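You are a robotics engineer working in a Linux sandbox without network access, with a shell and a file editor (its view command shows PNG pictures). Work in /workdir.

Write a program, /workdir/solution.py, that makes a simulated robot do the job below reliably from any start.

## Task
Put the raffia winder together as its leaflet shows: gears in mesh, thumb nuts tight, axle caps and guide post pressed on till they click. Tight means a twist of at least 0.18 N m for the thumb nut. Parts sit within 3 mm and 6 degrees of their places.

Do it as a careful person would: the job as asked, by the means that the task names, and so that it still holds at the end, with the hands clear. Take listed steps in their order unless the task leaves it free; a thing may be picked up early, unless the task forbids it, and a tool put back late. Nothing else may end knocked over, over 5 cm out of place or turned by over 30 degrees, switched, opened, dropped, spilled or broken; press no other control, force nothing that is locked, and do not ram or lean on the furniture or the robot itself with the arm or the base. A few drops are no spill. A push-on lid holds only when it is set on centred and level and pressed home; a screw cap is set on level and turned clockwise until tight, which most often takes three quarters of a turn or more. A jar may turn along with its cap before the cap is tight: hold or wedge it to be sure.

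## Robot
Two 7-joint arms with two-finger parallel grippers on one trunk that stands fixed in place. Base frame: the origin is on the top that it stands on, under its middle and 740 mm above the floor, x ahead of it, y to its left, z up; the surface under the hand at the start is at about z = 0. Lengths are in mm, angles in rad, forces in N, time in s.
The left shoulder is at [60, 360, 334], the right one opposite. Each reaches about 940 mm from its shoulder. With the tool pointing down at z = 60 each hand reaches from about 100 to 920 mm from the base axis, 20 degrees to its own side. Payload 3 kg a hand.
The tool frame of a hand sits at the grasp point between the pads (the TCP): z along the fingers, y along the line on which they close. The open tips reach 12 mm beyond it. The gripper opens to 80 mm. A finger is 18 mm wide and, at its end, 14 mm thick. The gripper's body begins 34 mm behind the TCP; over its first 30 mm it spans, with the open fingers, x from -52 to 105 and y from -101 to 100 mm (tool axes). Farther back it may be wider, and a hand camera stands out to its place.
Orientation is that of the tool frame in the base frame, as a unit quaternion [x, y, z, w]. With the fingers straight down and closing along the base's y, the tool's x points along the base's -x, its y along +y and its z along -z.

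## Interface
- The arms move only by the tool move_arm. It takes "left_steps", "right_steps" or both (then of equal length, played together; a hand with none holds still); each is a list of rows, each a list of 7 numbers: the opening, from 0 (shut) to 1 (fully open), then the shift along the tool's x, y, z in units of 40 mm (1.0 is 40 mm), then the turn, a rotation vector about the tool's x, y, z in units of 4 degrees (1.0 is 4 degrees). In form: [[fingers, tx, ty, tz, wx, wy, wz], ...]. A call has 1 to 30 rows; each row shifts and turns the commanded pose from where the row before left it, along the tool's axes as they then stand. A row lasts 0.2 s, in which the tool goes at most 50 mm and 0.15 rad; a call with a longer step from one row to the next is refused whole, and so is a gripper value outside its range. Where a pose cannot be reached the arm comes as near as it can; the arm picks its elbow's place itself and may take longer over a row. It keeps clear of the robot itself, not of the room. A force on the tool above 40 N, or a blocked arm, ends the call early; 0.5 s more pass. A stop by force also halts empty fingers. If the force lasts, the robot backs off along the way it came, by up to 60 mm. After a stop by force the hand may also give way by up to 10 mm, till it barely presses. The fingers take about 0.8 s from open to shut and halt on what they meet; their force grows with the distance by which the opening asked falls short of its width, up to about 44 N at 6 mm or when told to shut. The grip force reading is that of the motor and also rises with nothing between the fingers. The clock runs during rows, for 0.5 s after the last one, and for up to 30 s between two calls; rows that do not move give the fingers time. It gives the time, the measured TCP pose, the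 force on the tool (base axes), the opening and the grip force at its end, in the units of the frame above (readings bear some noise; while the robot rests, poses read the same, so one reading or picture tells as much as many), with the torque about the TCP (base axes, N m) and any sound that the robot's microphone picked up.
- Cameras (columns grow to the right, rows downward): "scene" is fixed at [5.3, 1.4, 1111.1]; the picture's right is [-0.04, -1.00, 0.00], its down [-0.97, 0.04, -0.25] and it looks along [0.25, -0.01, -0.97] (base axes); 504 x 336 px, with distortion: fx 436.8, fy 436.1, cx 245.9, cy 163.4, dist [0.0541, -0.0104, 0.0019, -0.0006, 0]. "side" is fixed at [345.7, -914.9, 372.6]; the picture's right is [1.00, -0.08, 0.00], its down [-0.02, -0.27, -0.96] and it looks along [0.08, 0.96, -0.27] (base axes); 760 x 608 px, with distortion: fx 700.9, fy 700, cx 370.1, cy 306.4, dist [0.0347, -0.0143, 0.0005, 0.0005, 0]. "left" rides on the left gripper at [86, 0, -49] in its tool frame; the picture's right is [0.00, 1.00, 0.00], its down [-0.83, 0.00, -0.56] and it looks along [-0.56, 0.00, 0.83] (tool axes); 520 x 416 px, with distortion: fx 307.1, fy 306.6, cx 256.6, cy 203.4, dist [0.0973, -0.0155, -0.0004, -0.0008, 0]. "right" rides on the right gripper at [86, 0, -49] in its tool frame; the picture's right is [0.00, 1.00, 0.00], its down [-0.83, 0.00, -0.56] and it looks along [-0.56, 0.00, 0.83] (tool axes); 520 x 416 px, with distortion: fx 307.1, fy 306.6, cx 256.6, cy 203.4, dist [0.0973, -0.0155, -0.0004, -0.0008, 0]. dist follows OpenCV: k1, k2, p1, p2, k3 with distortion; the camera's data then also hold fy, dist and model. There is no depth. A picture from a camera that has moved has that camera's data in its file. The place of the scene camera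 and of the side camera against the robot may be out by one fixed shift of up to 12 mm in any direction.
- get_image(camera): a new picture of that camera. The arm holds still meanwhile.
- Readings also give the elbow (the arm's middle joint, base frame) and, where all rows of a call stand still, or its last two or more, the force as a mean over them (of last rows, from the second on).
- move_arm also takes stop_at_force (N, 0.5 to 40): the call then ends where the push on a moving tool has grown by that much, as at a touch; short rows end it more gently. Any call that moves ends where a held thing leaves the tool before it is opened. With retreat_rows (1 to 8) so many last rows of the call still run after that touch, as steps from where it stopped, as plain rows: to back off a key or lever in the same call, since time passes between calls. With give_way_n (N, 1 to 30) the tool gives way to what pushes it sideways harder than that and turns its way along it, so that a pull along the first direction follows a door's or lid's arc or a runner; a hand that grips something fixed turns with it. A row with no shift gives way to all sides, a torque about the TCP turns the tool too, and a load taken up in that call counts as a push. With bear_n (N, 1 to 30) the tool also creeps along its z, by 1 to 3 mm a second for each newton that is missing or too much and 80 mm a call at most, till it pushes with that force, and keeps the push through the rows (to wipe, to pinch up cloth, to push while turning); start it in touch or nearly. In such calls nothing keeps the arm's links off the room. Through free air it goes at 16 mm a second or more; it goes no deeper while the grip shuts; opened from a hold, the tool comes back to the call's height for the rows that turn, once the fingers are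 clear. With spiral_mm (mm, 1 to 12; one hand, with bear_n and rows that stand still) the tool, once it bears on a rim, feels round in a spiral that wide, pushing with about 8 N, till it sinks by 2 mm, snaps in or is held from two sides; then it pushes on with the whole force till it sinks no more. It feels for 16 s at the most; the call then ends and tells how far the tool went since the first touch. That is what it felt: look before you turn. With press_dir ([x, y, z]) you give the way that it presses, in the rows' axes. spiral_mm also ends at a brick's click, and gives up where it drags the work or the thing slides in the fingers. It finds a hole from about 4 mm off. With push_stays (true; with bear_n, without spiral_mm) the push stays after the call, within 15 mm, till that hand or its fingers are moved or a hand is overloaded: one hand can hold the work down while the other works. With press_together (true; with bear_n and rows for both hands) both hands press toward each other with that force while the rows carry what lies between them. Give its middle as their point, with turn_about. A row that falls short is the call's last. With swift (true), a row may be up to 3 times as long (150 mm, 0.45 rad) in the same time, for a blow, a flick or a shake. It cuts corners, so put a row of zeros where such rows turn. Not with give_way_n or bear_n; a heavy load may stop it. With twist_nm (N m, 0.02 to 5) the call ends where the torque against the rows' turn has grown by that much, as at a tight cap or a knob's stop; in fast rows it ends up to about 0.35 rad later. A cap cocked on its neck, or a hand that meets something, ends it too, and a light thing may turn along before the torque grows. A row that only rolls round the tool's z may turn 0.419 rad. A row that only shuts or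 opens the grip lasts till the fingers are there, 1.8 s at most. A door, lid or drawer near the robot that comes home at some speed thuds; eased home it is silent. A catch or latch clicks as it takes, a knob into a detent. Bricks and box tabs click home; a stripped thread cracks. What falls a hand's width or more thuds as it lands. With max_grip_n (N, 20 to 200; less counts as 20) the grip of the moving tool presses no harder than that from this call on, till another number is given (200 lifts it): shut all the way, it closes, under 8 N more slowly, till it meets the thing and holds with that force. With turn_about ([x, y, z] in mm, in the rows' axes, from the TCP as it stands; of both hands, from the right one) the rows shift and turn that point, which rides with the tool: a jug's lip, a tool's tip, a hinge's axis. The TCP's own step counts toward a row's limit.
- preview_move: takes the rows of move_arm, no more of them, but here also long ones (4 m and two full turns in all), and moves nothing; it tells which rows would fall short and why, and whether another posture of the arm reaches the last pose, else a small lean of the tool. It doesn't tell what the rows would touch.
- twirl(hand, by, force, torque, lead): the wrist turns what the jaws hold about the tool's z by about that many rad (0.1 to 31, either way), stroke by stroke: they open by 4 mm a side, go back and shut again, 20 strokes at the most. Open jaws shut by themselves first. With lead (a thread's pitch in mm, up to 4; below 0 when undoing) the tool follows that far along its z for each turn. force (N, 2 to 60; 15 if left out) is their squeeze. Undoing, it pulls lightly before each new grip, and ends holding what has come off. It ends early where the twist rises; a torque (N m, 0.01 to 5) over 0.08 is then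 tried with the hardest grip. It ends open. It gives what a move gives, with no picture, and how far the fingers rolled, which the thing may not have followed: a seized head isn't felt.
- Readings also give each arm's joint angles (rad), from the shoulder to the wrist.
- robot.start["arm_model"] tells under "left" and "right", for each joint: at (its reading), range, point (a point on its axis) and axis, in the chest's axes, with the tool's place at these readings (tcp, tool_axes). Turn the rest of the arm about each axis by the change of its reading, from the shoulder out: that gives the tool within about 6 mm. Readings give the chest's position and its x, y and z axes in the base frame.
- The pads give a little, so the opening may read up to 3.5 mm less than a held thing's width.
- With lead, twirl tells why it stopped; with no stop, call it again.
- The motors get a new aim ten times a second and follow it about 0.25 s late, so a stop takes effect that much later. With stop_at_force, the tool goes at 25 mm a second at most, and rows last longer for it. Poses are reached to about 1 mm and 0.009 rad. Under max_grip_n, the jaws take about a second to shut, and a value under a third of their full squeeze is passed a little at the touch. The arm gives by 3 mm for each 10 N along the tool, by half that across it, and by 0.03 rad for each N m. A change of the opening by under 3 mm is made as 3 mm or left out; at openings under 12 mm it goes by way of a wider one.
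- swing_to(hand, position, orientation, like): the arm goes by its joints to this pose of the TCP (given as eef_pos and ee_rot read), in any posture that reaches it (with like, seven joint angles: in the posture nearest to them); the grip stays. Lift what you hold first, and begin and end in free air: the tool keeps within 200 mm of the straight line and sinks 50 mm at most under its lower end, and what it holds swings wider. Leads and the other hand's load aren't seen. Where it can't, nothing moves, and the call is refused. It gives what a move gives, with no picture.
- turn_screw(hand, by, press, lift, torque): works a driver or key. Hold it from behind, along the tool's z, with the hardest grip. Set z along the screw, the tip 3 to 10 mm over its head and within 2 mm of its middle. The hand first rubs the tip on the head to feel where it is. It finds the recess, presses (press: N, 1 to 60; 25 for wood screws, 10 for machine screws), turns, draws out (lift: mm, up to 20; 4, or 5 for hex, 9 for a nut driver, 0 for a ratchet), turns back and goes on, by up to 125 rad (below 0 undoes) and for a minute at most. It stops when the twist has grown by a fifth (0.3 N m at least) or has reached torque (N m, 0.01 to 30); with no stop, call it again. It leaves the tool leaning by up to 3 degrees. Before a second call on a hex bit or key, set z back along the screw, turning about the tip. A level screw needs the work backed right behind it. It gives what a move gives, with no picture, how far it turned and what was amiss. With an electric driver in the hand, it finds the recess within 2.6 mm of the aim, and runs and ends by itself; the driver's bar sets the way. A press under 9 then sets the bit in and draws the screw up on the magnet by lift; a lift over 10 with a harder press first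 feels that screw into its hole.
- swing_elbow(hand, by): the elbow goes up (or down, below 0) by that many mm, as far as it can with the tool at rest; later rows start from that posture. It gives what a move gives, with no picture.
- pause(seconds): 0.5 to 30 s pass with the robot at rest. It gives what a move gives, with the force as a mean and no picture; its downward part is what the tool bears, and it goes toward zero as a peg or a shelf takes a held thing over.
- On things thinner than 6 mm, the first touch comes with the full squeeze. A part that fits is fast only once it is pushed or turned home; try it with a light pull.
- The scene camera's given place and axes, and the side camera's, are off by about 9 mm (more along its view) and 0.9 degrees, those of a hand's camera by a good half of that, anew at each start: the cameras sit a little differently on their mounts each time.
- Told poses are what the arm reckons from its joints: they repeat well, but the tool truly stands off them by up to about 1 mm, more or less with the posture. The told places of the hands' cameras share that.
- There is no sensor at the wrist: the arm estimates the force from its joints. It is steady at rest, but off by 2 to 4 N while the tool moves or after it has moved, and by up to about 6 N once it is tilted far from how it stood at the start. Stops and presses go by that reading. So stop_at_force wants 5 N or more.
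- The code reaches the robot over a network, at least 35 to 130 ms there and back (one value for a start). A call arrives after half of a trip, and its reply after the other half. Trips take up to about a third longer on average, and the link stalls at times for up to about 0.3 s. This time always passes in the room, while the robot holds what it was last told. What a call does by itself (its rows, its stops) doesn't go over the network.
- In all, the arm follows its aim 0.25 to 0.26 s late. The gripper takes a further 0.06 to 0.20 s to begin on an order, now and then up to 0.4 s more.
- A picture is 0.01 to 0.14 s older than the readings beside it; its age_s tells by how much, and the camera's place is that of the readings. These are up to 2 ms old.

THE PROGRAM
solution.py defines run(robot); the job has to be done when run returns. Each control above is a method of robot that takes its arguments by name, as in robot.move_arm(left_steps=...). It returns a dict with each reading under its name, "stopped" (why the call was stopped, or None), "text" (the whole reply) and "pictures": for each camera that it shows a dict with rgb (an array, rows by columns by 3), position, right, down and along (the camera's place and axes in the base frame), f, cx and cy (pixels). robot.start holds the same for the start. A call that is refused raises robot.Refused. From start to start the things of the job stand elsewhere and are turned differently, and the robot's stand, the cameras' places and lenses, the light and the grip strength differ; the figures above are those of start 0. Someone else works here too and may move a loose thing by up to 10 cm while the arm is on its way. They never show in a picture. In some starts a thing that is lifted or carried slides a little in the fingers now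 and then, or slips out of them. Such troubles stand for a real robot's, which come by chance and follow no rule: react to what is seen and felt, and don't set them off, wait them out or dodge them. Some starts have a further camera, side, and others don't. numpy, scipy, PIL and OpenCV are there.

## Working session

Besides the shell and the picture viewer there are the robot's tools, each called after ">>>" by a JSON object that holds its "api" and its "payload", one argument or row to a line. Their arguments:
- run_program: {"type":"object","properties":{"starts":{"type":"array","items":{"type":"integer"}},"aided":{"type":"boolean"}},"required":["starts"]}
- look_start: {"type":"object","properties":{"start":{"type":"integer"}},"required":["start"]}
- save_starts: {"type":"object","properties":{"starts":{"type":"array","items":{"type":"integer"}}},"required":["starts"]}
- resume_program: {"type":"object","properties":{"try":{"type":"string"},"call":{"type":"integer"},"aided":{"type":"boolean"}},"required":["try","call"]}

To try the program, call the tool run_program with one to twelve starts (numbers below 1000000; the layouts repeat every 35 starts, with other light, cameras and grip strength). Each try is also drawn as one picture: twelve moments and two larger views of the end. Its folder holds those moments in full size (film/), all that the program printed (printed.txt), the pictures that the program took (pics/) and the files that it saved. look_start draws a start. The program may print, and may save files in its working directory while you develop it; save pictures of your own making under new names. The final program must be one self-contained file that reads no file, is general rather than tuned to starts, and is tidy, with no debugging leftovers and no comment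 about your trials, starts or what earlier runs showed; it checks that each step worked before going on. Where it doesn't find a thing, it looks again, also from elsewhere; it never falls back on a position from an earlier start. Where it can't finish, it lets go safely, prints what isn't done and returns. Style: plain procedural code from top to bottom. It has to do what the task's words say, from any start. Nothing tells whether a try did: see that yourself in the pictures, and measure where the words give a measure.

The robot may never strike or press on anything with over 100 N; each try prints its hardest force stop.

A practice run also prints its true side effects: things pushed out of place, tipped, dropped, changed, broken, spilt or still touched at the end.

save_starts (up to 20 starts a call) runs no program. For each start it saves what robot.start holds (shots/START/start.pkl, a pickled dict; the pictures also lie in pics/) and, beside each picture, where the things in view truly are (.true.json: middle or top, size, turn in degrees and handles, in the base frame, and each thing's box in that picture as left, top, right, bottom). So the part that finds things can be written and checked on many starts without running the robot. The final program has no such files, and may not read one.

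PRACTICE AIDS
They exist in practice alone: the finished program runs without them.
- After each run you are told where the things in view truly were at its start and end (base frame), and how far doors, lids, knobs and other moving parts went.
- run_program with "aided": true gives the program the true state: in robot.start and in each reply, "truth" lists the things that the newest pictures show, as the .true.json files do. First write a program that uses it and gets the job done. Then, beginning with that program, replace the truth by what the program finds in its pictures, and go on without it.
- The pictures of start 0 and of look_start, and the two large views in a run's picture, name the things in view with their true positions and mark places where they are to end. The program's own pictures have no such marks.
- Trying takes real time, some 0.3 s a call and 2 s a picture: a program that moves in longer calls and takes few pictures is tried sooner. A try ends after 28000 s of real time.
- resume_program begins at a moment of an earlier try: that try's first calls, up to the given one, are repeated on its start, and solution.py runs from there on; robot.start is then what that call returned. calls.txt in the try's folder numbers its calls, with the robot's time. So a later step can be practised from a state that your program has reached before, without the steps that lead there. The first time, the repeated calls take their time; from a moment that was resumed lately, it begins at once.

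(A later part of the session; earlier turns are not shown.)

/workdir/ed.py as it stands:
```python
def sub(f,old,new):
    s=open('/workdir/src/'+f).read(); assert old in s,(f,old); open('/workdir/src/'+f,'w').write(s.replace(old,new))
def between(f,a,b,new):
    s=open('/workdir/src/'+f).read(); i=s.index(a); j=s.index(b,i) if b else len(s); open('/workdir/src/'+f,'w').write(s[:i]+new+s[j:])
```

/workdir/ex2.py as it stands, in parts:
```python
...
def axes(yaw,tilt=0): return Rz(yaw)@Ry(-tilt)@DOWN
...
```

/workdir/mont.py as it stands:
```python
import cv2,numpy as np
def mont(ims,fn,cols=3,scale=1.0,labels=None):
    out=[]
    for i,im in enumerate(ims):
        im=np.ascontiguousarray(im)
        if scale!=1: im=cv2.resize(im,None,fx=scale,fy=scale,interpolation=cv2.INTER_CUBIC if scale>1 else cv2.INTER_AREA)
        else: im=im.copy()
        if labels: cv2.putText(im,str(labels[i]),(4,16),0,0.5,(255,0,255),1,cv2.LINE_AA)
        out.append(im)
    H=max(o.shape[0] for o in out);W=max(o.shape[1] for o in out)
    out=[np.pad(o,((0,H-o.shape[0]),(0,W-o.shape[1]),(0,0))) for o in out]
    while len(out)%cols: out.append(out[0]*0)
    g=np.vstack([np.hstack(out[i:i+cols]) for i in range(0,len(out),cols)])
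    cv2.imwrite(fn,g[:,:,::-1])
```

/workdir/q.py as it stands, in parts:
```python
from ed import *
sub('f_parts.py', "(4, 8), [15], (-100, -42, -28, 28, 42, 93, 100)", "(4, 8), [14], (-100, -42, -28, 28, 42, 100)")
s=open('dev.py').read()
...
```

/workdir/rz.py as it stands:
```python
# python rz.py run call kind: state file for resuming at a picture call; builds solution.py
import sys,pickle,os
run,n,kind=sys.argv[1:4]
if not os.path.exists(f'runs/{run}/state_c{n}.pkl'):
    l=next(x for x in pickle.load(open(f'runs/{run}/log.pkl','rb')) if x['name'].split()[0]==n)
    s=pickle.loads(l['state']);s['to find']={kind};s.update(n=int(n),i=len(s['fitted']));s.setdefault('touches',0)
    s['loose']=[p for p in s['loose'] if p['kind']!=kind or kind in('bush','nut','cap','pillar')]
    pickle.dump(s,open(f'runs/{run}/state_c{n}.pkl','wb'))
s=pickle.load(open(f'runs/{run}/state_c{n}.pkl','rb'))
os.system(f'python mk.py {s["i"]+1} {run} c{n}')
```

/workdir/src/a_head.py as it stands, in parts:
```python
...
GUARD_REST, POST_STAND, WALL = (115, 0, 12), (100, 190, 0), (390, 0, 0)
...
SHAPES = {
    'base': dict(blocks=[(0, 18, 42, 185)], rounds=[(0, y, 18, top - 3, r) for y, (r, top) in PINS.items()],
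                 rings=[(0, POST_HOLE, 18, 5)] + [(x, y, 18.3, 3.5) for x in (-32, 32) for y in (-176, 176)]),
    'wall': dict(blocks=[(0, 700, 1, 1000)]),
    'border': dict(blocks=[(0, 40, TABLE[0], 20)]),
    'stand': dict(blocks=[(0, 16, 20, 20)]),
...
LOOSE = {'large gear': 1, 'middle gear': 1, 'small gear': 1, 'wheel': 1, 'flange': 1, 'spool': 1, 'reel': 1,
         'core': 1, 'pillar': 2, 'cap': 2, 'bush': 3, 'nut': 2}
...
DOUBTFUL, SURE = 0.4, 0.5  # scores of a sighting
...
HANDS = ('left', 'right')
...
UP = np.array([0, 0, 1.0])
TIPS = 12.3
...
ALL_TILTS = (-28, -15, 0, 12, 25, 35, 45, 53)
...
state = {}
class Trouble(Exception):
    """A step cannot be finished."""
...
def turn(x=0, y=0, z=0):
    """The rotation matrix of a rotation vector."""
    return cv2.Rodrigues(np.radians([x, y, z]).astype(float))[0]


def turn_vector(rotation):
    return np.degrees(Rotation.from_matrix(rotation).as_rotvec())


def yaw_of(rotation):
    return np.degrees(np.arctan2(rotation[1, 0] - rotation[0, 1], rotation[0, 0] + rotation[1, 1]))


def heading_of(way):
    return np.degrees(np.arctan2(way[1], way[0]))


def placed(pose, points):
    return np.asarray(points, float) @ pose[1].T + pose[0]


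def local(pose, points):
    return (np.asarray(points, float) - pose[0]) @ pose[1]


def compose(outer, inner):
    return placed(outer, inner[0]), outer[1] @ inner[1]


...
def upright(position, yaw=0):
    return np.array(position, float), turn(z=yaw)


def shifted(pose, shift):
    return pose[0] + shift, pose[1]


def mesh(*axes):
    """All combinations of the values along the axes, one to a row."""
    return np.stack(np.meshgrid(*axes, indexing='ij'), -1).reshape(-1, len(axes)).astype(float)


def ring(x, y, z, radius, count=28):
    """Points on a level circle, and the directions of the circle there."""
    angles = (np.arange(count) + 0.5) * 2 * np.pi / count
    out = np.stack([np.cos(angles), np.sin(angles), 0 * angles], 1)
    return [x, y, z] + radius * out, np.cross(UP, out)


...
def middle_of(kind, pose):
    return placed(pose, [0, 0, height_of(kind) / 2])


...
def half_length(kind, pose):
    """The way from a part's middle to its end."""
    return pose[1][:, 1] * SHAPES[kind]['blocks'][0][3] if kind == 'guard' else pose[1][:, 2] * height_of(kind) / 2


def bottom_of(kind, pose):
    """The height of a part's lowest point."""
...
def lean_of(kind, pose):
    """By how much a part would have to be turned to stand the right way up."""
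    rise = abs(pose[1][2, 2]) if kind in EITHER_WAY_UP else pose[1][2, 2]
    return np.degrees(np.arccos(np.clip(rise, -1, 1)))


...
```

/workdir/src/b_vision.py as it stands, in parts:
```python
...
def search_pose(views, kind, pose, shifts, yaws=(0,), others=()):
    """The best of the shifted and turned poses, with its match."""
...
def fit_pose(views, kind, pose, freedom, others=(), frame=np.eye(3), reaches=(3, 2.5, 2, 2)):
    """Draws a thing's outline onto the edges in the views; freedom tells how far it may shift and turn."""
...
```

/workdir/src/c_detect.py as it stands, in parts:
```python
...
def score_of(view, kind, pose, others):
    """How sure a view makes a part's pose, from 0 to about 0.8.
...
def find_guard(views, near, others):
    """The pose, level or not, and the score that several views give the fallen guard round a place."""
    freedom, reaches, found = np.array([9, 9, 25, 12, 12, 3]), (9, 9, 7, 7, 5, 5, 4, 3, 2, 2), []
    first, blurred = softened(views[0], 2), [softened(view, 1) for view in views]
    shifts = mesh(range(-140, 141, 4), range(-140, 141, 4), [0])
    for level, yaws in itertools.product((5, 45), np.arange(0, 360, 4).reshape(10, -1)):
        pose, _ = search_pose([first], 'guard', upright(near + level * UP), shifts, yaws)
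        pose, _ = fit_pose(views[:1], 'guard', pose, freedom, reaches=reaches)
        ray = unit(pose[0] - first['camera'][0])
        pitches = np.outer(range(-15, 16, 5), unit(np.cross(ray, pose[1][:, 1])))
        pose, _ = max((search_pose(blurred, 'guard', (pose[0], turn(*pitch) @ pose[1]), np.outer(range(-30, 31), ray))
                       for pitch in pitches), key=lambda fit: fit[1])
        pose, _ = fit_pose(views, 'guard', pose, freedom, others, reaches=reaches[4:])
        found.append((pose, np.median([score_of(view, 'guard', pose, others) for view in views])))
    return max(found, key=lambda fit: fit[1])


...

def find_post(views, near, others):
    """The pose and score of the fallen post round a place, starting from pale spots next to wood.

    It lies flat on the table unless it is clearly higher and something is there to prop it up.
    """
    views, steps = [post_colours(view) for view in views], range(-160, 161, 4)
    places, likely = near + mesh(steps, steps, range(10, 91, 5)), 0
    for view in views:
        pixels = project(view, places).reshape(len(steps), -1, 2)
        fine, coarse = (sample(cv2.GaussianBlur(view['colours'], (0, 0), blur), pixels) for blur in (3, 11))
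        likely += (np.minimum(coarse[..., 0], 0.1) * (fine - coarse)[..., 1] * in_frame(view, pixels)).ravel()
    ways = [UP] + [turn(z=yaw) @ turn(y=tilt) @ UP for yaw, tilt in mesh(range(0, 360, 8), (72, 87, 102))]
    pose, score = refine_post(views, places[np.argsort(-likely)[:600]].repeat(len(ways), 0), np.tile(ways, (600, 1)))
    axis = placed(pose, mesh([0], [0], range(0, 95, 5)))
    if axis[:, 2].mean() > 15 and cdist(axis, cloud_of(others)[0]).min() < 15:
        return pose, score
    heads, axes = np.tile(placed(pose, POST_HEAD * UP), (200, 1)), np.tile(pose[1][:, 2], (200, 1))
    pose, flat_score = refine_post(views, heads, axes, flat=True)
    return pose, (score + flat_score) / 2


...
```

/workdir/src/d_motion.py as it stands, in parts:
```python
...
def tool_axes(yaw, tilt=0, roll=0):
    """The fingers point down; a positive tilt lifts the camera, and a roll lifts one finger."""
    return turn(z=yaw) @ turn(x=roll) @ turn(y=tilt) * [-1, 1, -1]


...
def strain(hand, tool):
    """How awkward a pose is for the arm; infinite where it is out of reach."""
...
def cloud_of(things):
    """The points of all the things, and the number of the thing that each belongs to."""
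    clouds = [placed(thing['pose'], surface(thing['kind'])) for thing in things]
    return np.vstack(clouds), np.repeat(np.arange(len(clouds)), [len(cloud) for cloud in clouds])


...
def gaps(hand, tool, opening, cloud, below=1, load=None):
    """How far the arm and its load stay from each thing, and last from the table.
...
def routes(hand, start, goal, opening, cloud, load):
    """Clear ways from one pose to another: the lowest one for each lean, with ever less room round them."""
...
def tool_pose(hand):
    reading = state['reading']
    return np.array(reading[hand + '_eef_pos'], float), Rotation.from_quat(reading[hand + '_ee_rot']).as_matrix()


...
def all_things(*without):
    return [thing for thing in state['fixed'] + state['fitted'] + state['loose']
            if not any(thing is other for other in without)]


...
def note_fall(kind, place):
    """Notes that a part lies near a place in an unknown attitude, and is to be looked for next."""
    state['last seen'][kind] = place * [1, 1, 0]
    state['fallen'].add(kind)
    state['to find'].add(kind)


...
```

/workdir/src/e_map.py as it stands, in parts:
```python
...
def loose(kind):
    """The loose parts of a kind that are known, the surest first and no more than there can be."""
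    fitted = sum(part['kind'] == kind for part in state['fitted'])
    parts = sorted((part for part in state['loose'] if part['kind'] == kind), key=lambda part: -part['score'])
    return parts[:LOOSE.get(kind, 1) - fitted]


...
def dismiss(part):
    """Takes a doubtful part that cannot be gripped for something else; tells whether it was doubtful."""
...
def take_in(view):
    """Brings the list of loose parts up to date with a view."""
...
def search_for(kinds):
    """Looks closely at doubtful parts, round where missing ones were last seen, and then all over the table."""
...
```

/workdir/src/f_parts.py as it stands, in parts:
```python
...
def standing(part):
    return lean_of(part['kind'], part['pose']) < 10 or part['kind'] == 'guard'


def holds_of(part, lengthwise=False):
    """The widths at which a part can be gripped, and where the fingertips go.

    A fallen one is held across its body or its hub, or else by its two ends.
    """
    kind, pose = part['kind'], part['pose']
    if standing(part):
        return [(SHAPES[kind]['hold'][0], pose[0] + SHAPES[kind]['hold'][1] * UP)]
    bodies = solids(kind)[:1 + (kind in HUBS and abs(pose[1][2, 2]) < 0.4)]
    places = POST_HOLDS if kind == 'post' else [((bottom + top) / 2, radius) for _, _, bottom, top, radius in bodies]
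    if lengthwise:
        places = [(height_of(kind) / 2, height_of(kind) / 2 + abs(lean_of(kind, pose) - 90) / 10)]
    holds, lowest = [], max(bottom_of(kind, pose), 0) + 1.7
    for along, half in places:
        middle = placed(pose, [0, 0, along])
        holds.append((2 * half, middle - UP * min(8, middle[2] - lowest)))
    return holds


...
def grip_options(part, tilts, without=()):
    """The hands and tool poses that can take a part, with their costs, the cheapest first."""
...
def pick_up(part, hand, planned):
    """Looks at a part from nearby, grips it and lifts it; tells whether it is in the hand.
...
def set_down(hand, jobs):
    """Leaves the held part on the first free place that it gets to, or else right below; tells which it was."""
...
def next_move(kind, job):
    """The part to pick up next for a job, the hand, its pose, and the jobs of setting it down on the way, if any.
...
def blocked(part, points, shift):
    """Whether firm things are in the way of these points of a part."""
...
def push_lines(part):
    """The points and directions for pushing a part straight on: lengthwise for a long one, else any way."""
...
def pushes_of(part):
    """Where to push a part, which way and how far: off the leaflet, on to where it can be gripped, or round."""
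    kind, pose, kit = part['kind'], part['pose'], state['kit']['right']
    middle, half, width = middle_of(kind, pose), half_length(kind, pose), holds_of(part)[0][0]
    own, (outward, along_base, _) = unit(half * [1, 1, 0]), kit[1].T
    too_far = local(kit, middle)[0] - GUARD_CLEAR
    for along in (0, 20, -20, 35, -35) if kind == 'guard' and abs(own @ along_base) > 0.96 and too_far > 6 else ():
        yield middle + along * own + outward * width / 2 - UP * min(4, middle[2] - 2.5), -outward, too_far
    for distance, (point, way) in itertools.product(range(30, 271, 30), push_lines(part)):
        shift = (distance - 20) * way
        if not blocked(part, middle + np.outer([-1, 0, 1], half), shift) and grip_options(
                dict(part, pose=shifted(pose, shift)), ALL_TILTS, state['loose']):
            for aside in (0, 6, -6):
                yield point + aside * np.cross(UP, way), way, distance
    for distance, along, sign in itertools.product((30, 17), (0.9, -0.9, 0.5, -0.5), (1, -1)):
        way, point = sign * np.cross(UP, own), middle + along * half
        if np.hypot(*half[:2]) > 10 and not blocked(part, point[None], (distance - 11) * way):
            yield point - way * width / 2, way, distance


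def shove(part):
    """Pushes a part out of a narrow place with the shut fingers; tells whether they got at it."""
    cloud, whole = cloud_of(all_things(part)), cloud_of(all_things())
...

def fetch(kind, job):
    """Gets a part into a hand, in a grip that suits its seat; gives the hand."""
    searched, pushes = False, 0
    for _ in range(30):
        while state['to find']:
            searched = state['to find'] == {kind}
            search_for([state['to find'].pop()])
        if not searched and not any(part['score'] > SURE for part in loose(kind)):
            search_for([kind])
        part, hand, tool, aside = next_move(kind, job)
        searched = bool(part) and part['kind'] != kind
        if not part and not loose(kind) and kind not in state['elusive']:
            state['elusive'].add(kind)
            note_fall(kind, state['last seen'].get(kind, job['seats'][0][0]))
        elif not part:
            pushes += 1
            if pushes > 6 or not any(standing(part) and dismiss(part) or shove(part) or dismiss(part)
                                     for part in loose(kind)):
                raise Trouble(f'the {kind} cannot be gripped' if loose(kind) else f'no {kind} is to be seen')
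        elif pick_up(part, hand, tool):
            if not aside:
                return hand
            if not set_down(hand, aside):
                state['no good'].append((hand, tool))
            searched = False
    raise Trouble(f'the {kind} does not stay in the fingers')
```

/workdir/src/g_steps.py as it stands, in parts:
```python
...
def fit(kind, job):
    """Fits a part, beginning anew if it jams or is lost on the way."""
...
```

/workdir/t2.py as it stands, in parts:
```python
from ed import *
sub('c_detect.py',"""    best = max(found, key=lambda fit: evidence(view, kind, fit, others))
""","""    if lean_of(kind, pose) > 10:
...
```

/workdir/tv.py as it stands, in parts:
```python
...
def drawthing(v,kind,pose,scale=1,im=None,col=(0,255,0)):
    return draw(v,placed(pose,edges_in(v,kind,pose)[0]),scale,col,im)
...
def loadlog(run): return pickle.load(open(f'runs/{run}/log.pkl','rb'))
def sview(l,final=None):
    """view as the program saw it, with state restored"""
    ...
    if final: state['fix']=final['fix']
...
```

```bash
cd /workdir; export OMP_NUM_THREADS=1 OPENBLAS_NUM_THREADS=1 PYTHONPATH=.:$PYTHONPATH; cat > t.py <<'E'
from ed import *
sub('c_detect.py','''def find_post(views, near, others):
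    """The pose and score of the fallen post round a place, starting from pale spots next to wood.

    It lies flat on the table unless it is clearly higher and something is there to prop it up.
    """
    views,''','''def post_in_stand(views, others):
    """The best pose of the post in its stand, where it may lean, and its score."""
    mouth = compose(state['kit']['right'], upright(POST_STAND + 16 * UP))
    tips = np.vstack([np.zeros(3)] + [ring(0, 0, 0, lean, 3 * lean)[0] for lean in range(2, 19, 2)])
    poses = [compose(mouth, compose((0 * UP, turn(*tip)), upright(-16 * UP))) for tip in tips]
    pose, _ = max((search_pose(views, 'post', pose, mesh([0], [0], [0, 2])) for pose in poses), key=lambda fit: fit[1])
    pose, _ = fit_pose(views, 'post', pose, np.array([1, 1, 1, 1, 1, 0]), others)
    return pose, np.median([score_of(view, 'post', pose, others) for view in views])


def find_post(views, near, others):
    """The pose and score of the fallen post round a place, starting from pale spots next to wood.

    Outside its stand it lies flat on the table, unless it is clearly higher and something props it up.
    """
    pose, score = post_in_stand(views, others)
    if score > SURE - 0.05:
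        return pose, score
    views,''')
sub('f_parts.py',"pose[0] + SHAPES[kind]['hold'][1] * UP)]","placed(pose, SHAPES[kind]['hold'][1] * UP))]")
E
python t.py; grep -l "find post" runs/048*/dev.txt runs/052*/dev.txt runs/047*/dev.txt; ls runs/*/log.pkl; cat > t.py <<'E'
from tv import *
import glob,re
for f in sorted(glob.glob('runs/*/log.pkl')):
    run=f.split('/')[1]
    ns=re.findall(r'\[(\d+)\] find post (\d)',open(f'runs/{run}/dev.txt').read())
    if not ns: continue
    L=loadlog(run)
    for n,k in ns[:3]:
        ls=[l for l in L if int(l['name'].split()[0])<=int(n)][-int(k):]
        views=[sview(l) for l in ls];t0=time.time()
        p,s=post_in_stand(views,all_things())
        print(run,n,local(state['kit']['right'],p[0]),round(lean_of('post',p),1),round(s,2),[round(float(score_of(v,'post',p,all_things())),2) for v in views],round(time.time()-t0,1))
E
python t.py
```

```text
runs/052_start210/dev.txt
runs/052_start212/dev.txt
runs/052_start216/dev.txt
runs/052_start219/dev.txt
runs/046_start163/log.pkl
runs/048_start194/log.pkl
runs/048_start195/log.pkl
runs/048_start196/log.pkl
runs/048_start197/log.pkl
runs/048_start198/log.pkl
runs/048_start199/log.pkl
runs/048_start200/log.pkl
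runs/048_start201/log.pkl
runs/048_start202/log.pkl
runs/048_start203/log.pkl
runs/048_start204/log.pkl
runs/048_start205/log.pkl
runs/049_start195/log.pkl
runs/050_start203/log.pkl
runs/051_start200/log.pkl
runs/052_start208/log.pkl
runs/052_start209/log.pkl
runs/052_start210/log.pkl
runs/052_start211/log.pkl
runs/052_start212/log.pkl
runs/052_start213/log.pkl
runs/052_start214/log.pkl
runs/052_start215/log.pkl
runs/052_start216/log.pkl
runs/052_start217/log.pkl
runs/052_start218/log.pkl
runs/052_start219/log.pkl
052_start210 988 [101.74 190.92   2.63] 4.5 0.07 [0.14, 0.07, 0.06] 1.1
052_start210 998 [104.94 190.     0.78] 18.0 0.0 [0.0, 0.0, 0.0] 1.0
052_start210 1008 [101.7  186.75   2.28] 10.6 0.09 [0.12, 0.05, 0.09] 1.2
052_start212 633 [102.92 187.85  -0.42] 15.2 0.08 [0.08, 0.2, 0.02] 1.1
052_start212 656 [100.21 192.56  -0.69] 10.1 0.04 [0.0, 0.04, 0.04] 1.1
052_start216 542 [100.08 190.15   0.43] 0.4 0.62 [0.75, 0.47, 0.62] 1.1
052_start216 551 [ 99.43 189.17  -0.1 ] 0.4 0.47 [0.66, 0.13, 0.47] 1.0
052_start216 560 [100.08 190.71   1.49] 0.4 0.4 [0.63, 0.4, 0.0] 1.0
052_start219 495 [100.61 192.77   2.05] 13.7 0.51 [0.62, 0.43, 0.51] 1.1
052_start219 505 [100.33 193.32   2.56] 13.3 0.51 [0.62, 0.51, 0.3] 1.1
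052_start219 514 [100.18 193.93   1.94] 14.7 0.37 [0.39, 0.37, 0.0] 1.1
```

```bash
cd /workdir; export OMP_NUM_THREADS=1 OPENBLAS_NUM_THREADS=1 PYTHONPATH=.:$PYTHONPATH; cat > t.py <<'E'
from ed import *
sub('c_detect.py','''    if score > SURE - 0.05:
        return pose, score
    views,''','''    if score > DOUBTFUL - 0.1:
        return pose, SURE
    views,''')
E
python t.py; for s in 211 218 213 208; do echo == $s; cat runs/052_start$s/printed.txt | tail -2 | cut -c1-100; grep -v "ELBOW\|swing" runs/052_start$s/dev.txt | tail -14 | cut -c1-210; done; python - <<'E'
import cv2,numpy as np
ims=[cv2.imread(f'runs/052_start{s}/film.png')[600:,20:620] for s in (211,218,213,208)]
cv2.imwrite('v/a.png',np.vstack([np.hstack(ims[:2]),np.hstack(ims[2:])]))
E
```

```text
== 211
The guard has slipped from the fingers.
Stopped: the guard cannot be gripped. Not fitted: guard, nut, nut, wheel, reel, core, flange, cap, c
[448] shove True guard
[448] search ['guard'] []
[458] find guard 3 [ 79.7 -21.7  10.6] [-16.1 118.6  -8.4] 0.76 4 err [ 0.1 -0.5 -0.4] tilt 4 yawerr -0.3
[458] found [([415.0, -157.0, 8.0], 4, 1.0, 'err [ 0.1 -0.5 -0.4] tilt 4 yawerr -0.3')]
[463] shove True guard
[463] search ['guard'] []
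[473] find guard 3 [ 67.7 -23.    8.4] [ -3.  120.   -0.3] 0.84 14 err [ 1.1  0.2 -0.6] tilt 16 yawerr 0.5
[473] found [([404.0, -158.0, 6.0], 14, 1.0, 'err [ 1.1  0.2 -0.6] tilt 16 yawerr 0.5')]
[478] shove True guard
[478] search ['guard'] []
[488] find guard 3 [ 65.7 -23.3   2.2] [  0.1 120.   -0.3] 0.75 1 err [ 1.1 -0.1 -0.8] tilt 0 yawerr -0.1
[488] found [([401.0, -158.0, -0.0], 1, 1.0, 'err [ 1.1 -0.1 -0.8] tilt 0 yawerr -0.1')]
[488] shove False guard
[490] end t 1388.4 cpu 592
== 218
The guard has slipped from the fingers.
Stopped: the bush cannot be gripped. Not fitted: bush, small gear, middle gear, large gear, pillar, 
[169] pick bush [490.1 108.1  -0.1] r637 y-2 t-15 ro0 score 0.79 False w 30.8 err [-0.9  0.1 -0.5] tilt 0
[178] shove True bush
[178] search ['bush'] []
[215] found [([286.0, -180.0, -0.0], 0, 0.76, 'err [ 0.2  0.6 -0.4] tilt 180'), ([476.0, 127.0, -0.0], 0, 0.72, 'err [ 1.4  0.7 -0.4] tilt 0')]
[224] pick bush [ 286.2 -180.6   -0.1] l586 y37 t12 ro0 score 0.79 True w 18.0 err [ 0.2  0.4 -0.4] tilt 180
[227] grip 0.58 moved [-0.2 -0.  -0.2] [ 0.  -0.1 -0. ] err [ 0.9 -0.3 -0.1] tilt 180
[227] over l544 y-7 t12 ro0 seat [385.5 -75.5  18.2] shift [0.9 0.2 0.2]
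[230] lowered True 17.8 off [-0.3 -0.4]
[233] on pin [ 0.4 -0.  -1.2] yaw -30.2 match 0.74 err [ 0.9  0.4 -1.4] tilt 180
[233] on pin [ 0.4 -0.3  7.7] yaw -30.2 match 0.43 err [0.9 0.2 7.5] tilt 180
[233] confirm True seat yaw -30.2
[233] ===== 2 bush t 676.4
[233] shove False bush
[236] end t 714.4 cpu 342
== 213
The large gear has slipped from the fingers.
Stopped: the large gear does not stay in the fingers. Not fitted: large gear, pillar, pillar, guard,
[647] pick large gear [ 430.5 -425.3   51.7] r376 y-9 t0 ro0 score 0.6 False LEAN 98 w 80.0 err [-3.1 -0.  18.8] tilt 99 yawerr 1.6
[647] search ['large gear'] []
[660] found [([426.0, -421.0, 32.0], 81, 0.52, 'err [29.2 -8.7  5.3] tilt 99 yawerr -3.1')]
[664] pick large gear [ 425.6 -421.5   32.3] r377 y171 t-28 ro0 score 0.52 False LEAN 81 w 80.0 err [29.2 -8.7  5.3] tilt 99 yawerr -3.1
[664] search [] [('large gear', np.float64(0.4))]
[683] found [([425.0, -418.0, 50.0], 83, 0.52, 'err [28.6 -5.3 23. ] tilt 99 yawerr -5.0')]
[688] pick large gear [ 425.  -418.1   50.4] r376 y171 t-28 ro0 score 0.52 False LEAN 83 w 80.0 err [28.6 -5.3 23. ] tilt 99 yawerr -5.0
[688] search ['large gear'] []
[833] found [([424.0, -432.0, 33.0], 87, 0.48, 'err [14.3  6.2  3.6] tilt 99 yawerr 7.0')]
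[838] pick large gear [ 423.6 -431.8   32.6] r371 y-96 t0 ro0 score 0.48 False LEAN 87 w 80.0 err [14.3  6.2  3.6] tilt 99 yawerr 7.0
[838] search ['large gear'] []
[958] found [([421.0, -419.0, 33.0], 86, 0.5, 'err [25.  -3.8  4. ] tilt 99 yawerr -6.3')]
[961] pick large gear [ 420.6 -418.8   32.6] r372 y178 t-28 ro0 score 0.5 False LEAN 86 w 80.0 err [25.  -3.8  4. ] tilt 99 yawerr -6.3
[964] end t 3799.6 cpu 2554
== 208
The cap has slipped from the fingers.
Stopped: no cap is to be seen. Not fitted: cap, spool, post
[557] on pin [-0.3  0.5  5.3] yaw 0.1 match 0.06 
[557] stuck False
[557] caught False
[557] search ['cap'] []
[570] found [([523.0, 41.0, -0.0], 0, 0.54, '')]
[576] pick cap [529.1  45.3   8.8] r616 y-26 t0 ro0 score 0.47 False LEAN 90 w 29.8 
[576] search [] [('cap', np.float64(0.47))]
[580] found [([529.0, 46.0, 9.0], 90, 0.52, '')]
[580] shove False cap
[580] search ['cap'] []
[754] found []
[754] search ['cap'] []
[926] found []
[928] end t 2141.2 cpu 477
```

View /workdir/v/a.png

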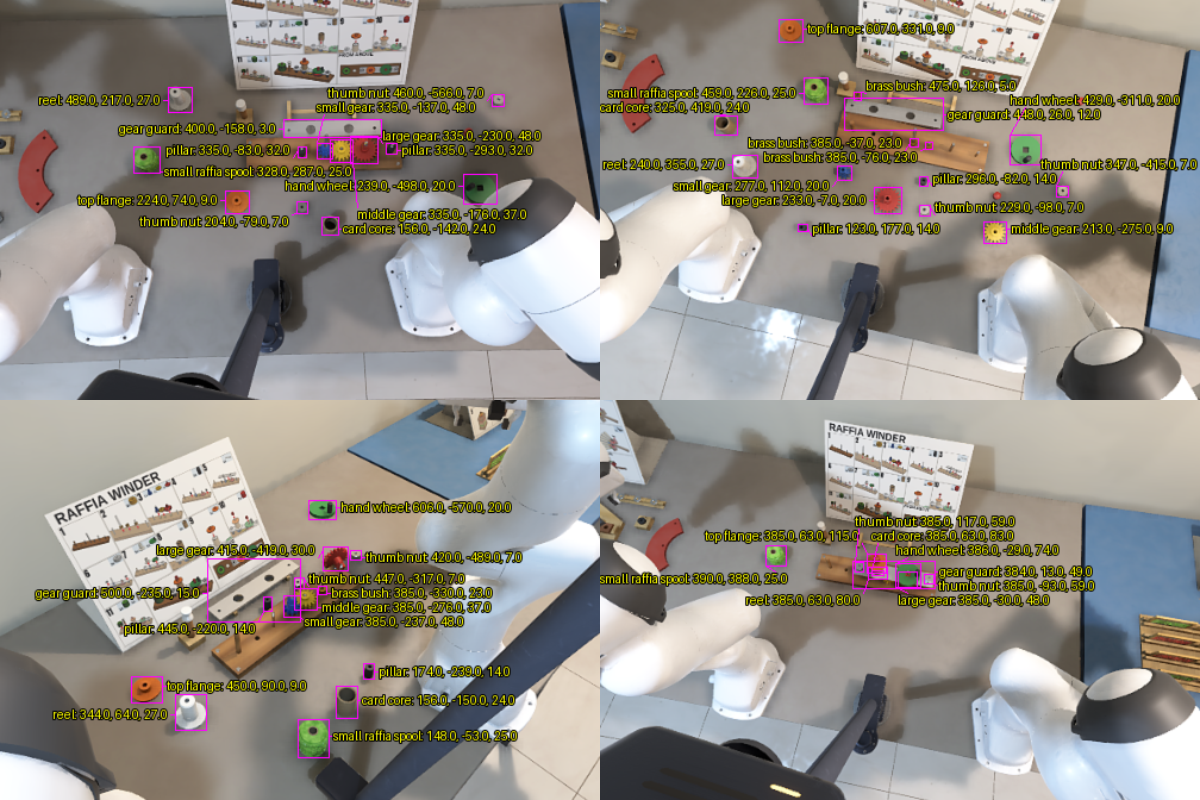

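```bash
cd /workdir; export OMP_NUM_THREADS=1 OPENBLAS_NUM_THREADS=1 PYTHONPATH=.:$PYTHONPATH; grep -v "ELBOW\|swing" runs/052_start211/dev.txt | grep -A40 "DROP guard" | cut -c1-200 | head -48; cat > t.py <<'E'
from tv import *
L=loadlog('052_start211')
l=L[-1];v=sview(l);kit=state['kit']['right']
part=dict(kind='guard',pose=compose(kit,upright([65.7,-23.3,0],0)),score=1);state['loose'].append(part)
print([(p['kind'],local(kit,p['pose'][0]).round()) for p in state['loose']], [local(kit,f['pose'][0]) for f in state['fixed'] if f['kind']=='leaflet'])
middle,half=middle_of('guard',part['pose']),half_length('guard',part['pose'])
for distance,(point,way) in itertools.product(range(30,271,60),push_lines(part)[::2]):
    shift=(distance-20)*way
    print(distance,local(kit,point),way@kit[1],blocked(part, middle + np.outer([-1, 0, 1], half), shift),len(grip_options(dict(part, pose=shifted(part['pose'], shift)), ALL_TILTS, state['loose'])))
E
python t.py
```

```text
[428] DROP guard [ 407.4 -195.6  170. ] kit [ 71.9 -60.8 170. ] 17
[433] on pin [-0.8  0.5  2.5] yaw 0.7 match 0.16 err [-81.3 -28.5  40. ] tilt 4 yawerr -7.3
[433] on pin [-0.2 -0.   7.3] yaw 0.2 match 0.16 err [-80.7 -29.   44.8] tilt 4 yawerr -7.8
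[433] on pin [-0.2 -0.   7.3] yaw 0.2 match 0.16 err [-80.7 -29.   44.8] tilt 4 yawerr -7.8
[433] stuck False
[433] caught False
[433] search ['guard'] []
[443] find guard 3 [ 80.5 -24.   10.7] [-17.  118.5  -8.5] 0.79 4 err [-0.1  0.2 -0.3] tilt 4 yawerr 0.2
[443] found [([416.0, -159.0, 8.0], 4, 1.0, 'err [-0.1  0.2 -0.3] tilt 4 yawerr 0.2')]
[447]   move_ r [ 432.6 -289.3   29.5] F [-0.4 -4.7  1.5] Mz -0.03 w 0.0 | row 6 (right hand): the force on the tool changed by as much as was asked; the comma | 
[448] shove True guard
[448] search ['guard'] []
[458] find guard 3 [ 79.7 -21.7  10.6] [-16.1 118.6  -8.4] 0.76 4 err [ 0.1 -0.5 -0.4] tilt 4 yawerr -0.3
[458] found [([415.0, -157.0, 8.0], 4, 1.0, 'err [ 0.1 -0.5 -0.4] tilt 4 yawerr -0.3')]
[463] shove True guard
[463] search ['guard'] []
[473] find guard 3 [ 67.7 -23.    8.4] [ -3.  120.   -0.3] 0.84 14 err [ 1.1  0.2 -0.6] tilt 16 yawerr 0.5
[473] found [([404.0, -158.0, 6.0], 14, 1.0, 'err [ 1.1  0.2 -0.6] tilt 16 yawerr 0.5')]
[478] shove True guard
[478] search ['guard'] []
[488] find guard 3 [ 65.7 -23.3   2.2] [  0.1 120.   -0.3] 0.75 1 err [ 1.1 -0.1 -0.8] tilt 0 yawerr -0.1
[488] found [([401.0, -158.0, -0.0], 1, 1.0, 'err [ 1.1 -0.1 -0.8] tilt 0 yawerr -0.1')]
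[488] shove False guard
[490] end t 1388.4 cpu 592
[('post', array([100., 190.,   0.])), ('wheel', array([ -97., -364.,    0.])), ('flange', array([-111.,  209.,    0.])), ('core', array([-178.,   -7.,    0.])), ('reel', array([154., 351.,  -0.])), ('nut', array([-131.,   56.,   -1.])), ('cap', array([  44., -352.,   -1.])), ('cap', array([-169., -356.,    0.])), ('nut', array([ 125., -433.,   -0.])), ('spool', array([ -8., 422.,  -0.])), ('guard', array([ 66., -23.,   0.]))] [array([178.,   2.,   0.])]
30 [  65.7 -143.3    2.5] [0. 1. 0.] False 0
30 [65.7 96.7  2.5] [-0. -1.  0.] False 0
90 [  65.7 -143.3    2.5] [0. 1. 0.] True 0
90 [65.7 96.7  2.5] [-0. -1.  0.] False 0
150 [  65.7 -143.3    2.5] [0. 1. 0.] True 0
150 [65.7 96.7  2.5] [-0. -1.  0.] False 0
210 [  65.7 -143.3    2.5] [0. 1. 0.] True 0
210 [65.7 96.7  2.5] [-0. -1.  0.] False 61
270 [  65.7 -143.3    2.5] [0. 1. 0.] True 42
270 [65.7 96.7  2.5] [-0. -1.  0.] False 78
```

```bash
cd /workdir; export OMP_NUM_THREADS=1 OPENBLAS_NUM_THREADS=1 PYTHONPATH=.:$PYTHONPATH; cat > t.py <<'E'
from tv import *
L=loadlog('052_start211')
l=L[-1];v=sview(l);kit=state['kit']['right']
part=dict(kind='guard',pose=compose(kit,upright([65.7,-23.3,0],0)),score=1);state['loose'].append(part)
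T=all_things(part);cloud=cloud_of(T);names=[t['kind'] for t in T]+['table']
for point,way,distance in list(pushes_of(part))[:3]:
  print(local(kit,point),way@kit[1],distance)
  for hand,(yaw,tilt,gap) in itertools.product(HANDS,mesh(range(0, 360, 90), (0, -7, -14, -22, 25, 45), (4,))):
    heading=heading_of(way);axes = tool_axes(heading + yaw, tilt)
    tips = mesh((-9, 9), (-15, 15), [TIPS]) @ axes.T
    start = point - way * (gap + (tips @ way).max()) - UP * (1.2 + tips[:, 2].min()), axes
    poses = [shifted(start, along * way) for along in np.linspace(0, gap + distance, 12)]
    if yaw%180==0 : continue
    bad={}
    for i,p in enumerate(poses):
        g=gaps(hand,p,0,cloud)
        if strain(hand,p)==np.inf: bad.setdefault('strain',[]).append(i)
        for j in np.nonzero(g<=0.5)[0]: bad.setdefault(names[j],[]).append(i)
    if 'strain' not in bad: print('  ',hand,yaw,tilt,bad)
E
python t.py
```

```text
[65.7 96.7  2.5] [-0. -1.  0.] 180
   left 90.0 0.0 {'small gear': [6, 7, 8], 'base': [7]}
   left 90.0 -7.0 {'base': [3, 4, 5, 6, 7, 8, 9, 10, 11], 'small gear': [7]}
   left 90.0 -14.0 {'base': [3, 4, 5, 6, 7, 8, 9, 10, 11], 'middle gear': [8, 9, 10], 'large gear': [11]}
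   left 90.0 25.0 {'post': [0, 1, 2], 'base': [6, 7, 8]}
   left 90.0 45.0 {'leaflet': [0, 1, 2, 3, 4, 5, 6, 7, 8, 9, 10, 11], 'post': [0, 1, 2]}
   left 270.0 0.0 {}
   left 270.0 -7.0 {'post': [0, 1, 2]}
   left 270.0 -14.0 {'post': [0, 1, 2]}
   left 270.0 -22.0 {'post': [0, 1, 2]}
   right 90.0 0.0 {'small gear': [6, 7, 8], 'base': [7]}
   right 90.0 25.0 {'post': [0, 1, 2], 'base': [6, 7, 8]}
   right 90.0 45.0 {'leaflet': [0, 1, 2, 3, 4, 5, 6, 7, 8, 9, 10, 11], 'post': [0, 1, 2]}
   right 270.0 0.0 {}
   right 270.0 -7.0 {'post': [0, 1, 2]}
   right 270.0 -14.0 {'post': [0, 1, 2]}
   right 270.0 -22.0 {'post': [0, 1, 2]}
[71.7 96.7  2.5] [-0. -1.  0.] 180
   left 90.0 0.0 {'post': [0, 1], 'base': [3, 4, 6, 7, 8], 'small gear': [6, 7, 8]}
   left 90.0 -7.0 {'base': [3, 4, 5, 6, 7, 8, 9, 10, 11], 'small gear': [6, 7, 8]}
   left 90.0 -14.0 {'base': [3, 4, 5, 6, 7, 8, 9, 10, 11], 'small gear': [6, 7, 8], 'middle gear': [8, 9, 10, 11], 'large gear': [11]}
   left 90.0 25.0 {'post': [0, 1, 2], 'base': [6, 7, 8]}
   left 90.0 45.0 {'leaflet': [0, 1, 2, 3, 4, 5, 6, 7, 8, 9, 10, 11], 'post': [0, 1, 2], 'rest': [1, 2, 3, 11]}
   left 270.0 0.0 {'post': [0, 1]}
   left 270.0 -7.0 {'post': [0, 1, 2]}
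   left 270.0 -14.0 {'post': [0, 1, 2]}
   left 270.0 -22.0 {'leaflet': [0, 1, 2, 3, 4, 5, 6, 7, 8, 9, 10, 11], 'post': [0, 1, 2]}
   right 90.0 0.0 {'post': [0, 1], 'base': [3, 4, 6, 7, 8], 'small gear': [6, 7, 8]}
   right 90.0 25.0 {'post': [0, 1, 2], 'base': [6, 7, 8]}
   right 90.0 45.0 {'leaflet': [0, 1, 2, 3, 4, 5, 6, 7, 8, 9, 10, 11], 'post': [0, 1, 2], 'rest': [1, 2, 3, 11]}
   right 270.0 0.0 {'post': [0, 1]}
   right 270.0 -7.0 {'post': [0, 1, 2]}
   right 270.0 -14.0 {'post': [0, 1, 2]}
   right 270.0 -22.0 {'leaflet': [0, 1, 2, 3, 4, 5, 6, 7, 8, 9, 10, 11], 'post': [0, 1, 2]}
[59.7 96.7  2.5] [-0. -1.  0.] 180
   left 90.0 0.0 {'base': [7]}
   left 90.0 -7.0 {'base': [3, 4, 5, 6, 7, 8, 9, 10, 11]}
   left 90.0 -14.0 {'base': [1, 2, 3, 4, 5, 6, 7, 8, 9, 10, 11]}
   left 90.0 25.0 {'post': [0, 1, 2], 'base': [6, 7, 8]}
   left 90.0 45.0 {'leaflet': [0, 1, 2, 3, 4, 5, 6, 7, 8, 9, 10, 11], 'post': [0, 1, 2]}
   left 270.0 0.0 {}
   left 270.0 -7.0 {'post': [0, 1]}
   left 270.0 -14.0 {'post': [0, 1, 2]}
   left 270.0 -22.0 {'post': [0, 1, 2]}
   right 90.0 0.0 {'base': [7]}
   right 90.0 25.0 {'post': [0, 1, 2], 'base': [6, 7, 8]}
   right 90.0 45.0 {'leaflet': [0, 1, 2, 3, 4, 5, 6, 7, 8, 9, 10, 11], 'post': [0, 1, 2]}
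   right 270.0 0.0 {}
   right 270.0 -7.0 {'post': [0, 1]}
   right 270.0 -14.0 {'post': [0, 1, 2]}
   right 270.0 -22.0 {'post': [0, 1, 2]}
```

```bash
cd /workdir; export OMP_NUM_THREADS=1 OPENBLAS_NUM_THREADS=1 PYTHONPATH=.:$PYTHONPATH; cat > t.py <<'E'
from tv import *
L=loadlog('052_start211')
l=L[-1];v=sview(l);kit=state['kit']['right']
print([(m,local(kit,p[0]),round(yaw_of(p[1]))) for m,p in state['no good']])
views=[sview(l) for l in L[-3:]]
pose,sc=find_guard(views,state['last seen']['guard'],all_things());print(local(kit,pose[0]),turn_vector(kit[1].T@pose[1]))
part=dict(kind='guard',pose=pose,score=1);state['loose'].append(part)
def park(*a): pass
def travel(hand,goal,opening=None):
    r=next(routes(hand,tool_pose(hand),goal,(80,0),cloud_of(all_things()),None),None);print('travel',hand,local(kit,goal[0]),bool(r));return False
print([(local(kit,p).round(),(w@kit[1]).round(1),d) for p,w,d in pushes_of(part)][:8])
print(shove(part))
E
python t.py; sed -n 459,490p runs/052_start211/calls.txt | tr '\n' ';'
```

```text
[('push', array([ -65.49, -170.9 ,    8.84]), 8), ('push', array([ -57.73, -141.93,    5.04]), -90), ('right', array([ 207.33, -326.8 ,   16.76]), -60), ('right', array([ 218.48, -346.76,   16.79]), 119), ('push', array([  97.13, -142.55,   19.16]), 90), ('push', array([ 115.76, -125.63,   18.17]), -172), ('push', array([  92.09, -130.47,    8.75]), -179)]
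[ 65.62 -23.31  -0.25] [-0.14  1.24 -0.21]
[(array([  43., -131.,    3.]), array([ 1., -0.,  0.]), 30), (array([44., 37.,  2.]), array([ 1., -0.,  0.]), 30), (array([88., 85.,  2.]), array([-1.,  0.,  0.]), 17), (array([  43., -131.,    3.]), array([ 1., -0.,  0.]), 17), (array([88., 37.,  2.]), array([-1.,  0.,  0.]), 17), (array([44., 37.,  2.]), array([ 1., -0.,  0.]), 17)]
False
459 1269.7 s preview_move;460 1274.1 s move_arm;461 1277.6 s move_arm;462 1280.0 s move_arm;463 1281.5 s move_arm;464 1281.6 s preview_move;465 1284.7 s move_arm;466 1286.1 s move_arm;467 1286.2 s get_image;468 1286.5 s preview_move;469 1290.5 s move_arm;470 1290.7 s get_image;471 1290.9 s preview_move;472 1296.3 s move_arm;473 1296.5 s get_image;474 1325.3 s preview_move;475 1330.0 s move_arm;476 1333.2 s move_arm;477 1335.1 s move_arm;478 1336.3 s move_arm;479 1336.5 s preview_move;480 1339.8 s move_arm;481 1341.4 s move_arm;482 1341.5 s get_image;483 1341.8 s preview_move;484 1345.8 s move_arm;485 1345.9 s get_image;486 1346.2 s preview_move;487 1351.7 s move_arm;488 1351.8 s get_image;489 1381.9 s preview_move;490 1388.4 s move_arm;
```

```bash
cd /workdir; export OMP_NUM_THREADS=1 OPENBLAS_NUM_THREADS=1 PYTHONPATH=.:$PYTHONPATH; cat > t.py <<'E'
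from tv import *
L=loadlog('052_start211')
l=L[-1];v=sview(l);kit=state['kit']['right']
pose=compose(kit,(np.array([65.62,-23.31,-0.25]),turn(-0.14,1.24,-0.21)))
part=dict(kind='guard',pose=pose,score=1);state['loose'].append(part)
middle,half=middle_of('guard',part['pose']),half_length('guard',part['pose'])
for distance,(point,way) in itertools.product(range(150,271,60),push_lines(part)):
    shift=(distance-20)*way
    print(distance,local(kit,point),way@kit[1],blocked(part, middle + np.outer([-1, 0, 1], half), shift),len(grip_options(dict(part, pose=shifted(part['pose'], shift)), ALL_TILTS, state['loose'])))
print(len(list(pushes_of(part))))
views=[sview(l) for l in L[-3:]]
pose,sc=find_guard(views,state['last seen']['guard'],all_things());part['pose']=pose
middle,half=middle_of('guard',part['pose']),half_length('guard',part['pose'])
print(local(kit,pose[0]),state['kit']['right'][0],kit[0],bottom_of('guard',pose))
for distance,(point,way) in itertools.product(range(210,271,60),push_lines(part)):
    shift=(distance-20)*way
    print(distance,local(kit,point),way@kit[1],blocked(part, middle + np.outer([-1, 0, 1], half), shift),len(grip_options(dict(part, pose=shifted(part['pose'], shift)), ALL_TILTS, state['loose'])))
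E
python t.py
```

```text
150 [  65.24 -143.3     2.55] [0. 1. 0.] True 0
150 [  65.24 -143.3     2.55] [0. 1. 0.] True 0
150 [66.11 96.69  1.95] [-0. -1.  0.] False 0
150 [66.11 96.69  1.95] [-0. -1.  0.] False 0
210 [  65.24 -143.3     2.55] [0. 1. 0.] True 0
210 [  65.24 -143.3     2.55] [0. 1. 0.] True 0
210 [66.11 96.69  1.95] [-0. -1.  0.] False 0
210 [66.11 96.69  1.95] [-0. -1.  0.] False 0
270 [  65.24 -143.3     2.55] [0. 1. 0.] True 0
270 [  65.24 -143.3     2.55] [0. 1. 0.] True 0
270 [66.11 96.69  1.95] [-0. -1.  0.] False 0
270 [66.11 96.69  1.95] [-0. -1.  0.] False 0
6
[ 65.62 -23.31  -0.25] [ 335.33 -134.98    0.  ] [ 335.33 -134.98    0.  ] -1.0328134748277695
210 [  65.23 -143.3     2.55] [0. 1. 0.] True 0
210 [  65.23 -143.3     2.55] [0. 1. 0.] True 0
210 [66.11 96.69  1.94] [-0. -1.  0.] False 0
210 [66.11 96.69  1.94] [-0. -1.  0.] False 0
270 [  65.23 -143.3     2.55] [0. 1. 0.] True 0
270 [  65.23 -143.3     2.55] [0. 1. 0.] True 0
270 [66.11 96.69  1.94] [-0. -1.  0.] False 0
270 [66.11 96.69  1.94] [-0. -1.  0.] False 0
```

```bash
cd /workdir; export OMP_NUM_THREADS=1 OPENBLAS_NUM_THREADS=1 PYTHONPATH=.:$PYTHONPATH; grep "DROP cap" runs/052_start208/dev.txt; cat > t.py <<'E'
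from tv import *
L=loadlog('052_start208')
l=[l for l in L if l['name'].startswith('580')][0];v=sview(l);kit=state['kit']['right']
take_in(v)
print([(p['kind'],local(kit,p['pose'][0]).round()) for p in state['loose']], [local(kit,f['pose'][0]) for f in state['fixed'] if f['kind']=='leaflet'])
part=loose('cap')[0];print(local(kit,part['pose'][0]),part['pose'][1][:,2]@kit[1],part['score'])
im=drawthing(v,'cap',part['pose'],2);cv2.imwrite('v/a.png',im[...,::-1])
T=all_things(part);cloud=cloud_of(T);names=[t['kind'] for t in T]+['table']
P=list(pushes_of(part));print(len(P))
import collections
for point,way,distance in P[:40:3]:
  print(local(kit,point),way@kit[1],distance)
  res=[]
  for hand,(yaw,tilt,gap) in itertools.product(HANDS,mesh(range(0, 360, 90), (0, -7, -14, -22, 25, 45), (4,))):
    heading=heading_of(way);axes = tool_axes(heading + yaw, tilt)
    tips = mesh((-9, 9), (-15, 15), [TIPS]) @ axes.T
    start = point - way * (gap + (tips @ way).max()) - UP * (1.2 + tips[:, 2].min()), axes
    poses = [shifted(start, along * way) for along in np.linspace(0, gap + distance, 12)]
    bad={}
    for i,p in enumerate(poses):
        g=gaps(hand,p,0,cloud)
        if strain(hand,p)==np.inf: bad.setdefault('strain',[]).append(i)
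        for j in np.nonzero(g<=0.5)[0]: bad.setdefault(names[j],[]).append(i)
    if 'strain' not in bad: res.append((sum(map(len,bad.values())),hand,yaw,tilt,bad))
  for r in sorted(res,key=lambda r:r[0])[:2]: print('    ',r)
E
python t.py
```

```text
[552] DROP cap [385.4 -30.6 130.4] kit [  0.1 -95.8 130.4] 16
[('post', array([100., 190.,   0.])), ('spool', array([  6., 324.,  -0.])), ('cap', array([144., -19.,   9.]))] [array([179.  ,   0.99,   0.  ])]
[144.11 -19.2    8.78] [-0.76 -0.65  0.  ] 0.5155818858088764
0
```

View /workdir/v/a.png

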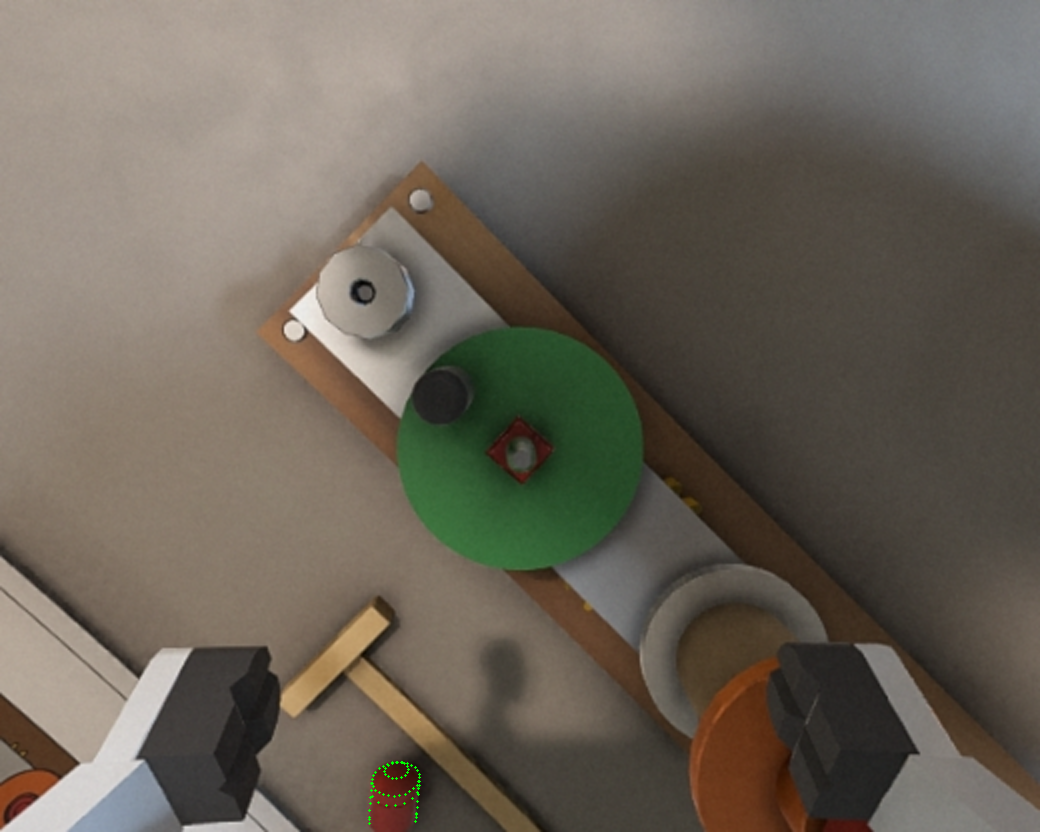

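```bash
cd /workdir; export OMP_NUM_THREADS=1 OPENBLAS_NUM_THREADS=1 PYTHONPATH=.:$PYTHONPATH; cat > t.py <<'E'
from ed import *
sub('c_detect.py','''        found.append((pose, np.median([score_of(view, 'guard', pose, others) for view in views])))
''','''        score = np.median([score_of(view, 'guard', pose, others) for view in views])
        flat = pose[0][2] < 2 and lean_of('guard', pose) < 4
        found.append((upright(pose[0] * [1, 1, 0], yaw_of(pose[1])) if flat else pose, score))
''')
sub('f_parts.py','''            yield point - way * width / 2, way, distance
''','''            yield point - way * width / 2, way, distance
    for point, way in push_lines(part) if kind in LOOSE and not standing(part) else ():
        if not blocked(part, middle[None], 15 * way):
            yield point, way, 25
''')
between('f_parts.py','def fetch(kind, job):',None,'''def fetch(kind, job):
    """Gets a part into a hand, in a grip that suits its seat; gives the hand.

    A part that no grip takes, or a fallen one that grips keep missing, is pushed so that it lies otherwise.
    """
    searched, pushes, misses = False, 0, 0
    for _ in range(30):
        while state['to find']:
            searched = state['to find'] == {kind}
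            search_for([state['to find'].pop()])
        if not searched and not any(part['score'] > SURE for part in loose(kind)):
            search_for([kind])
        part, hand, tool, aside = next_move(kind, job)
        searched = bool(part) and part['kind'] != kind
        if not part and not loose(kind) and kind not in state['elusive']:
            state['elusive'].add(kind)
            note_fall(kind, state['last seen'].get(kind, job['seats'][0][0]))
        elif not part:
            pushes += 1
            if not any((standing(part) or pushes > 4) and dismiss(part) or pushes < 9 and shove(part) or dismiss(part)
                       for part in loose(kind)):
                raise Trouble(f'the {kind} cannot be gripped' if loose(kind) else f'no {kind} is to be seen')
        elif misses > 3 and not standing(part) and shove(part):
            misses = 0
        elif not pick_up(part, hand, tool):
            misses += 1
        elif not aside:
            return hand
        else:
            if not set_down(hand, aside):
                state['no good'].append((hand, tool))
            searched, misses = False, 0
    raise Trouble(f'the {kind} does not stay in the fingers')
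''')
E
python t.py; awk 'length>120' src/*; python rz.py 052_start219 495 post
```

```text
resume at call 495
```

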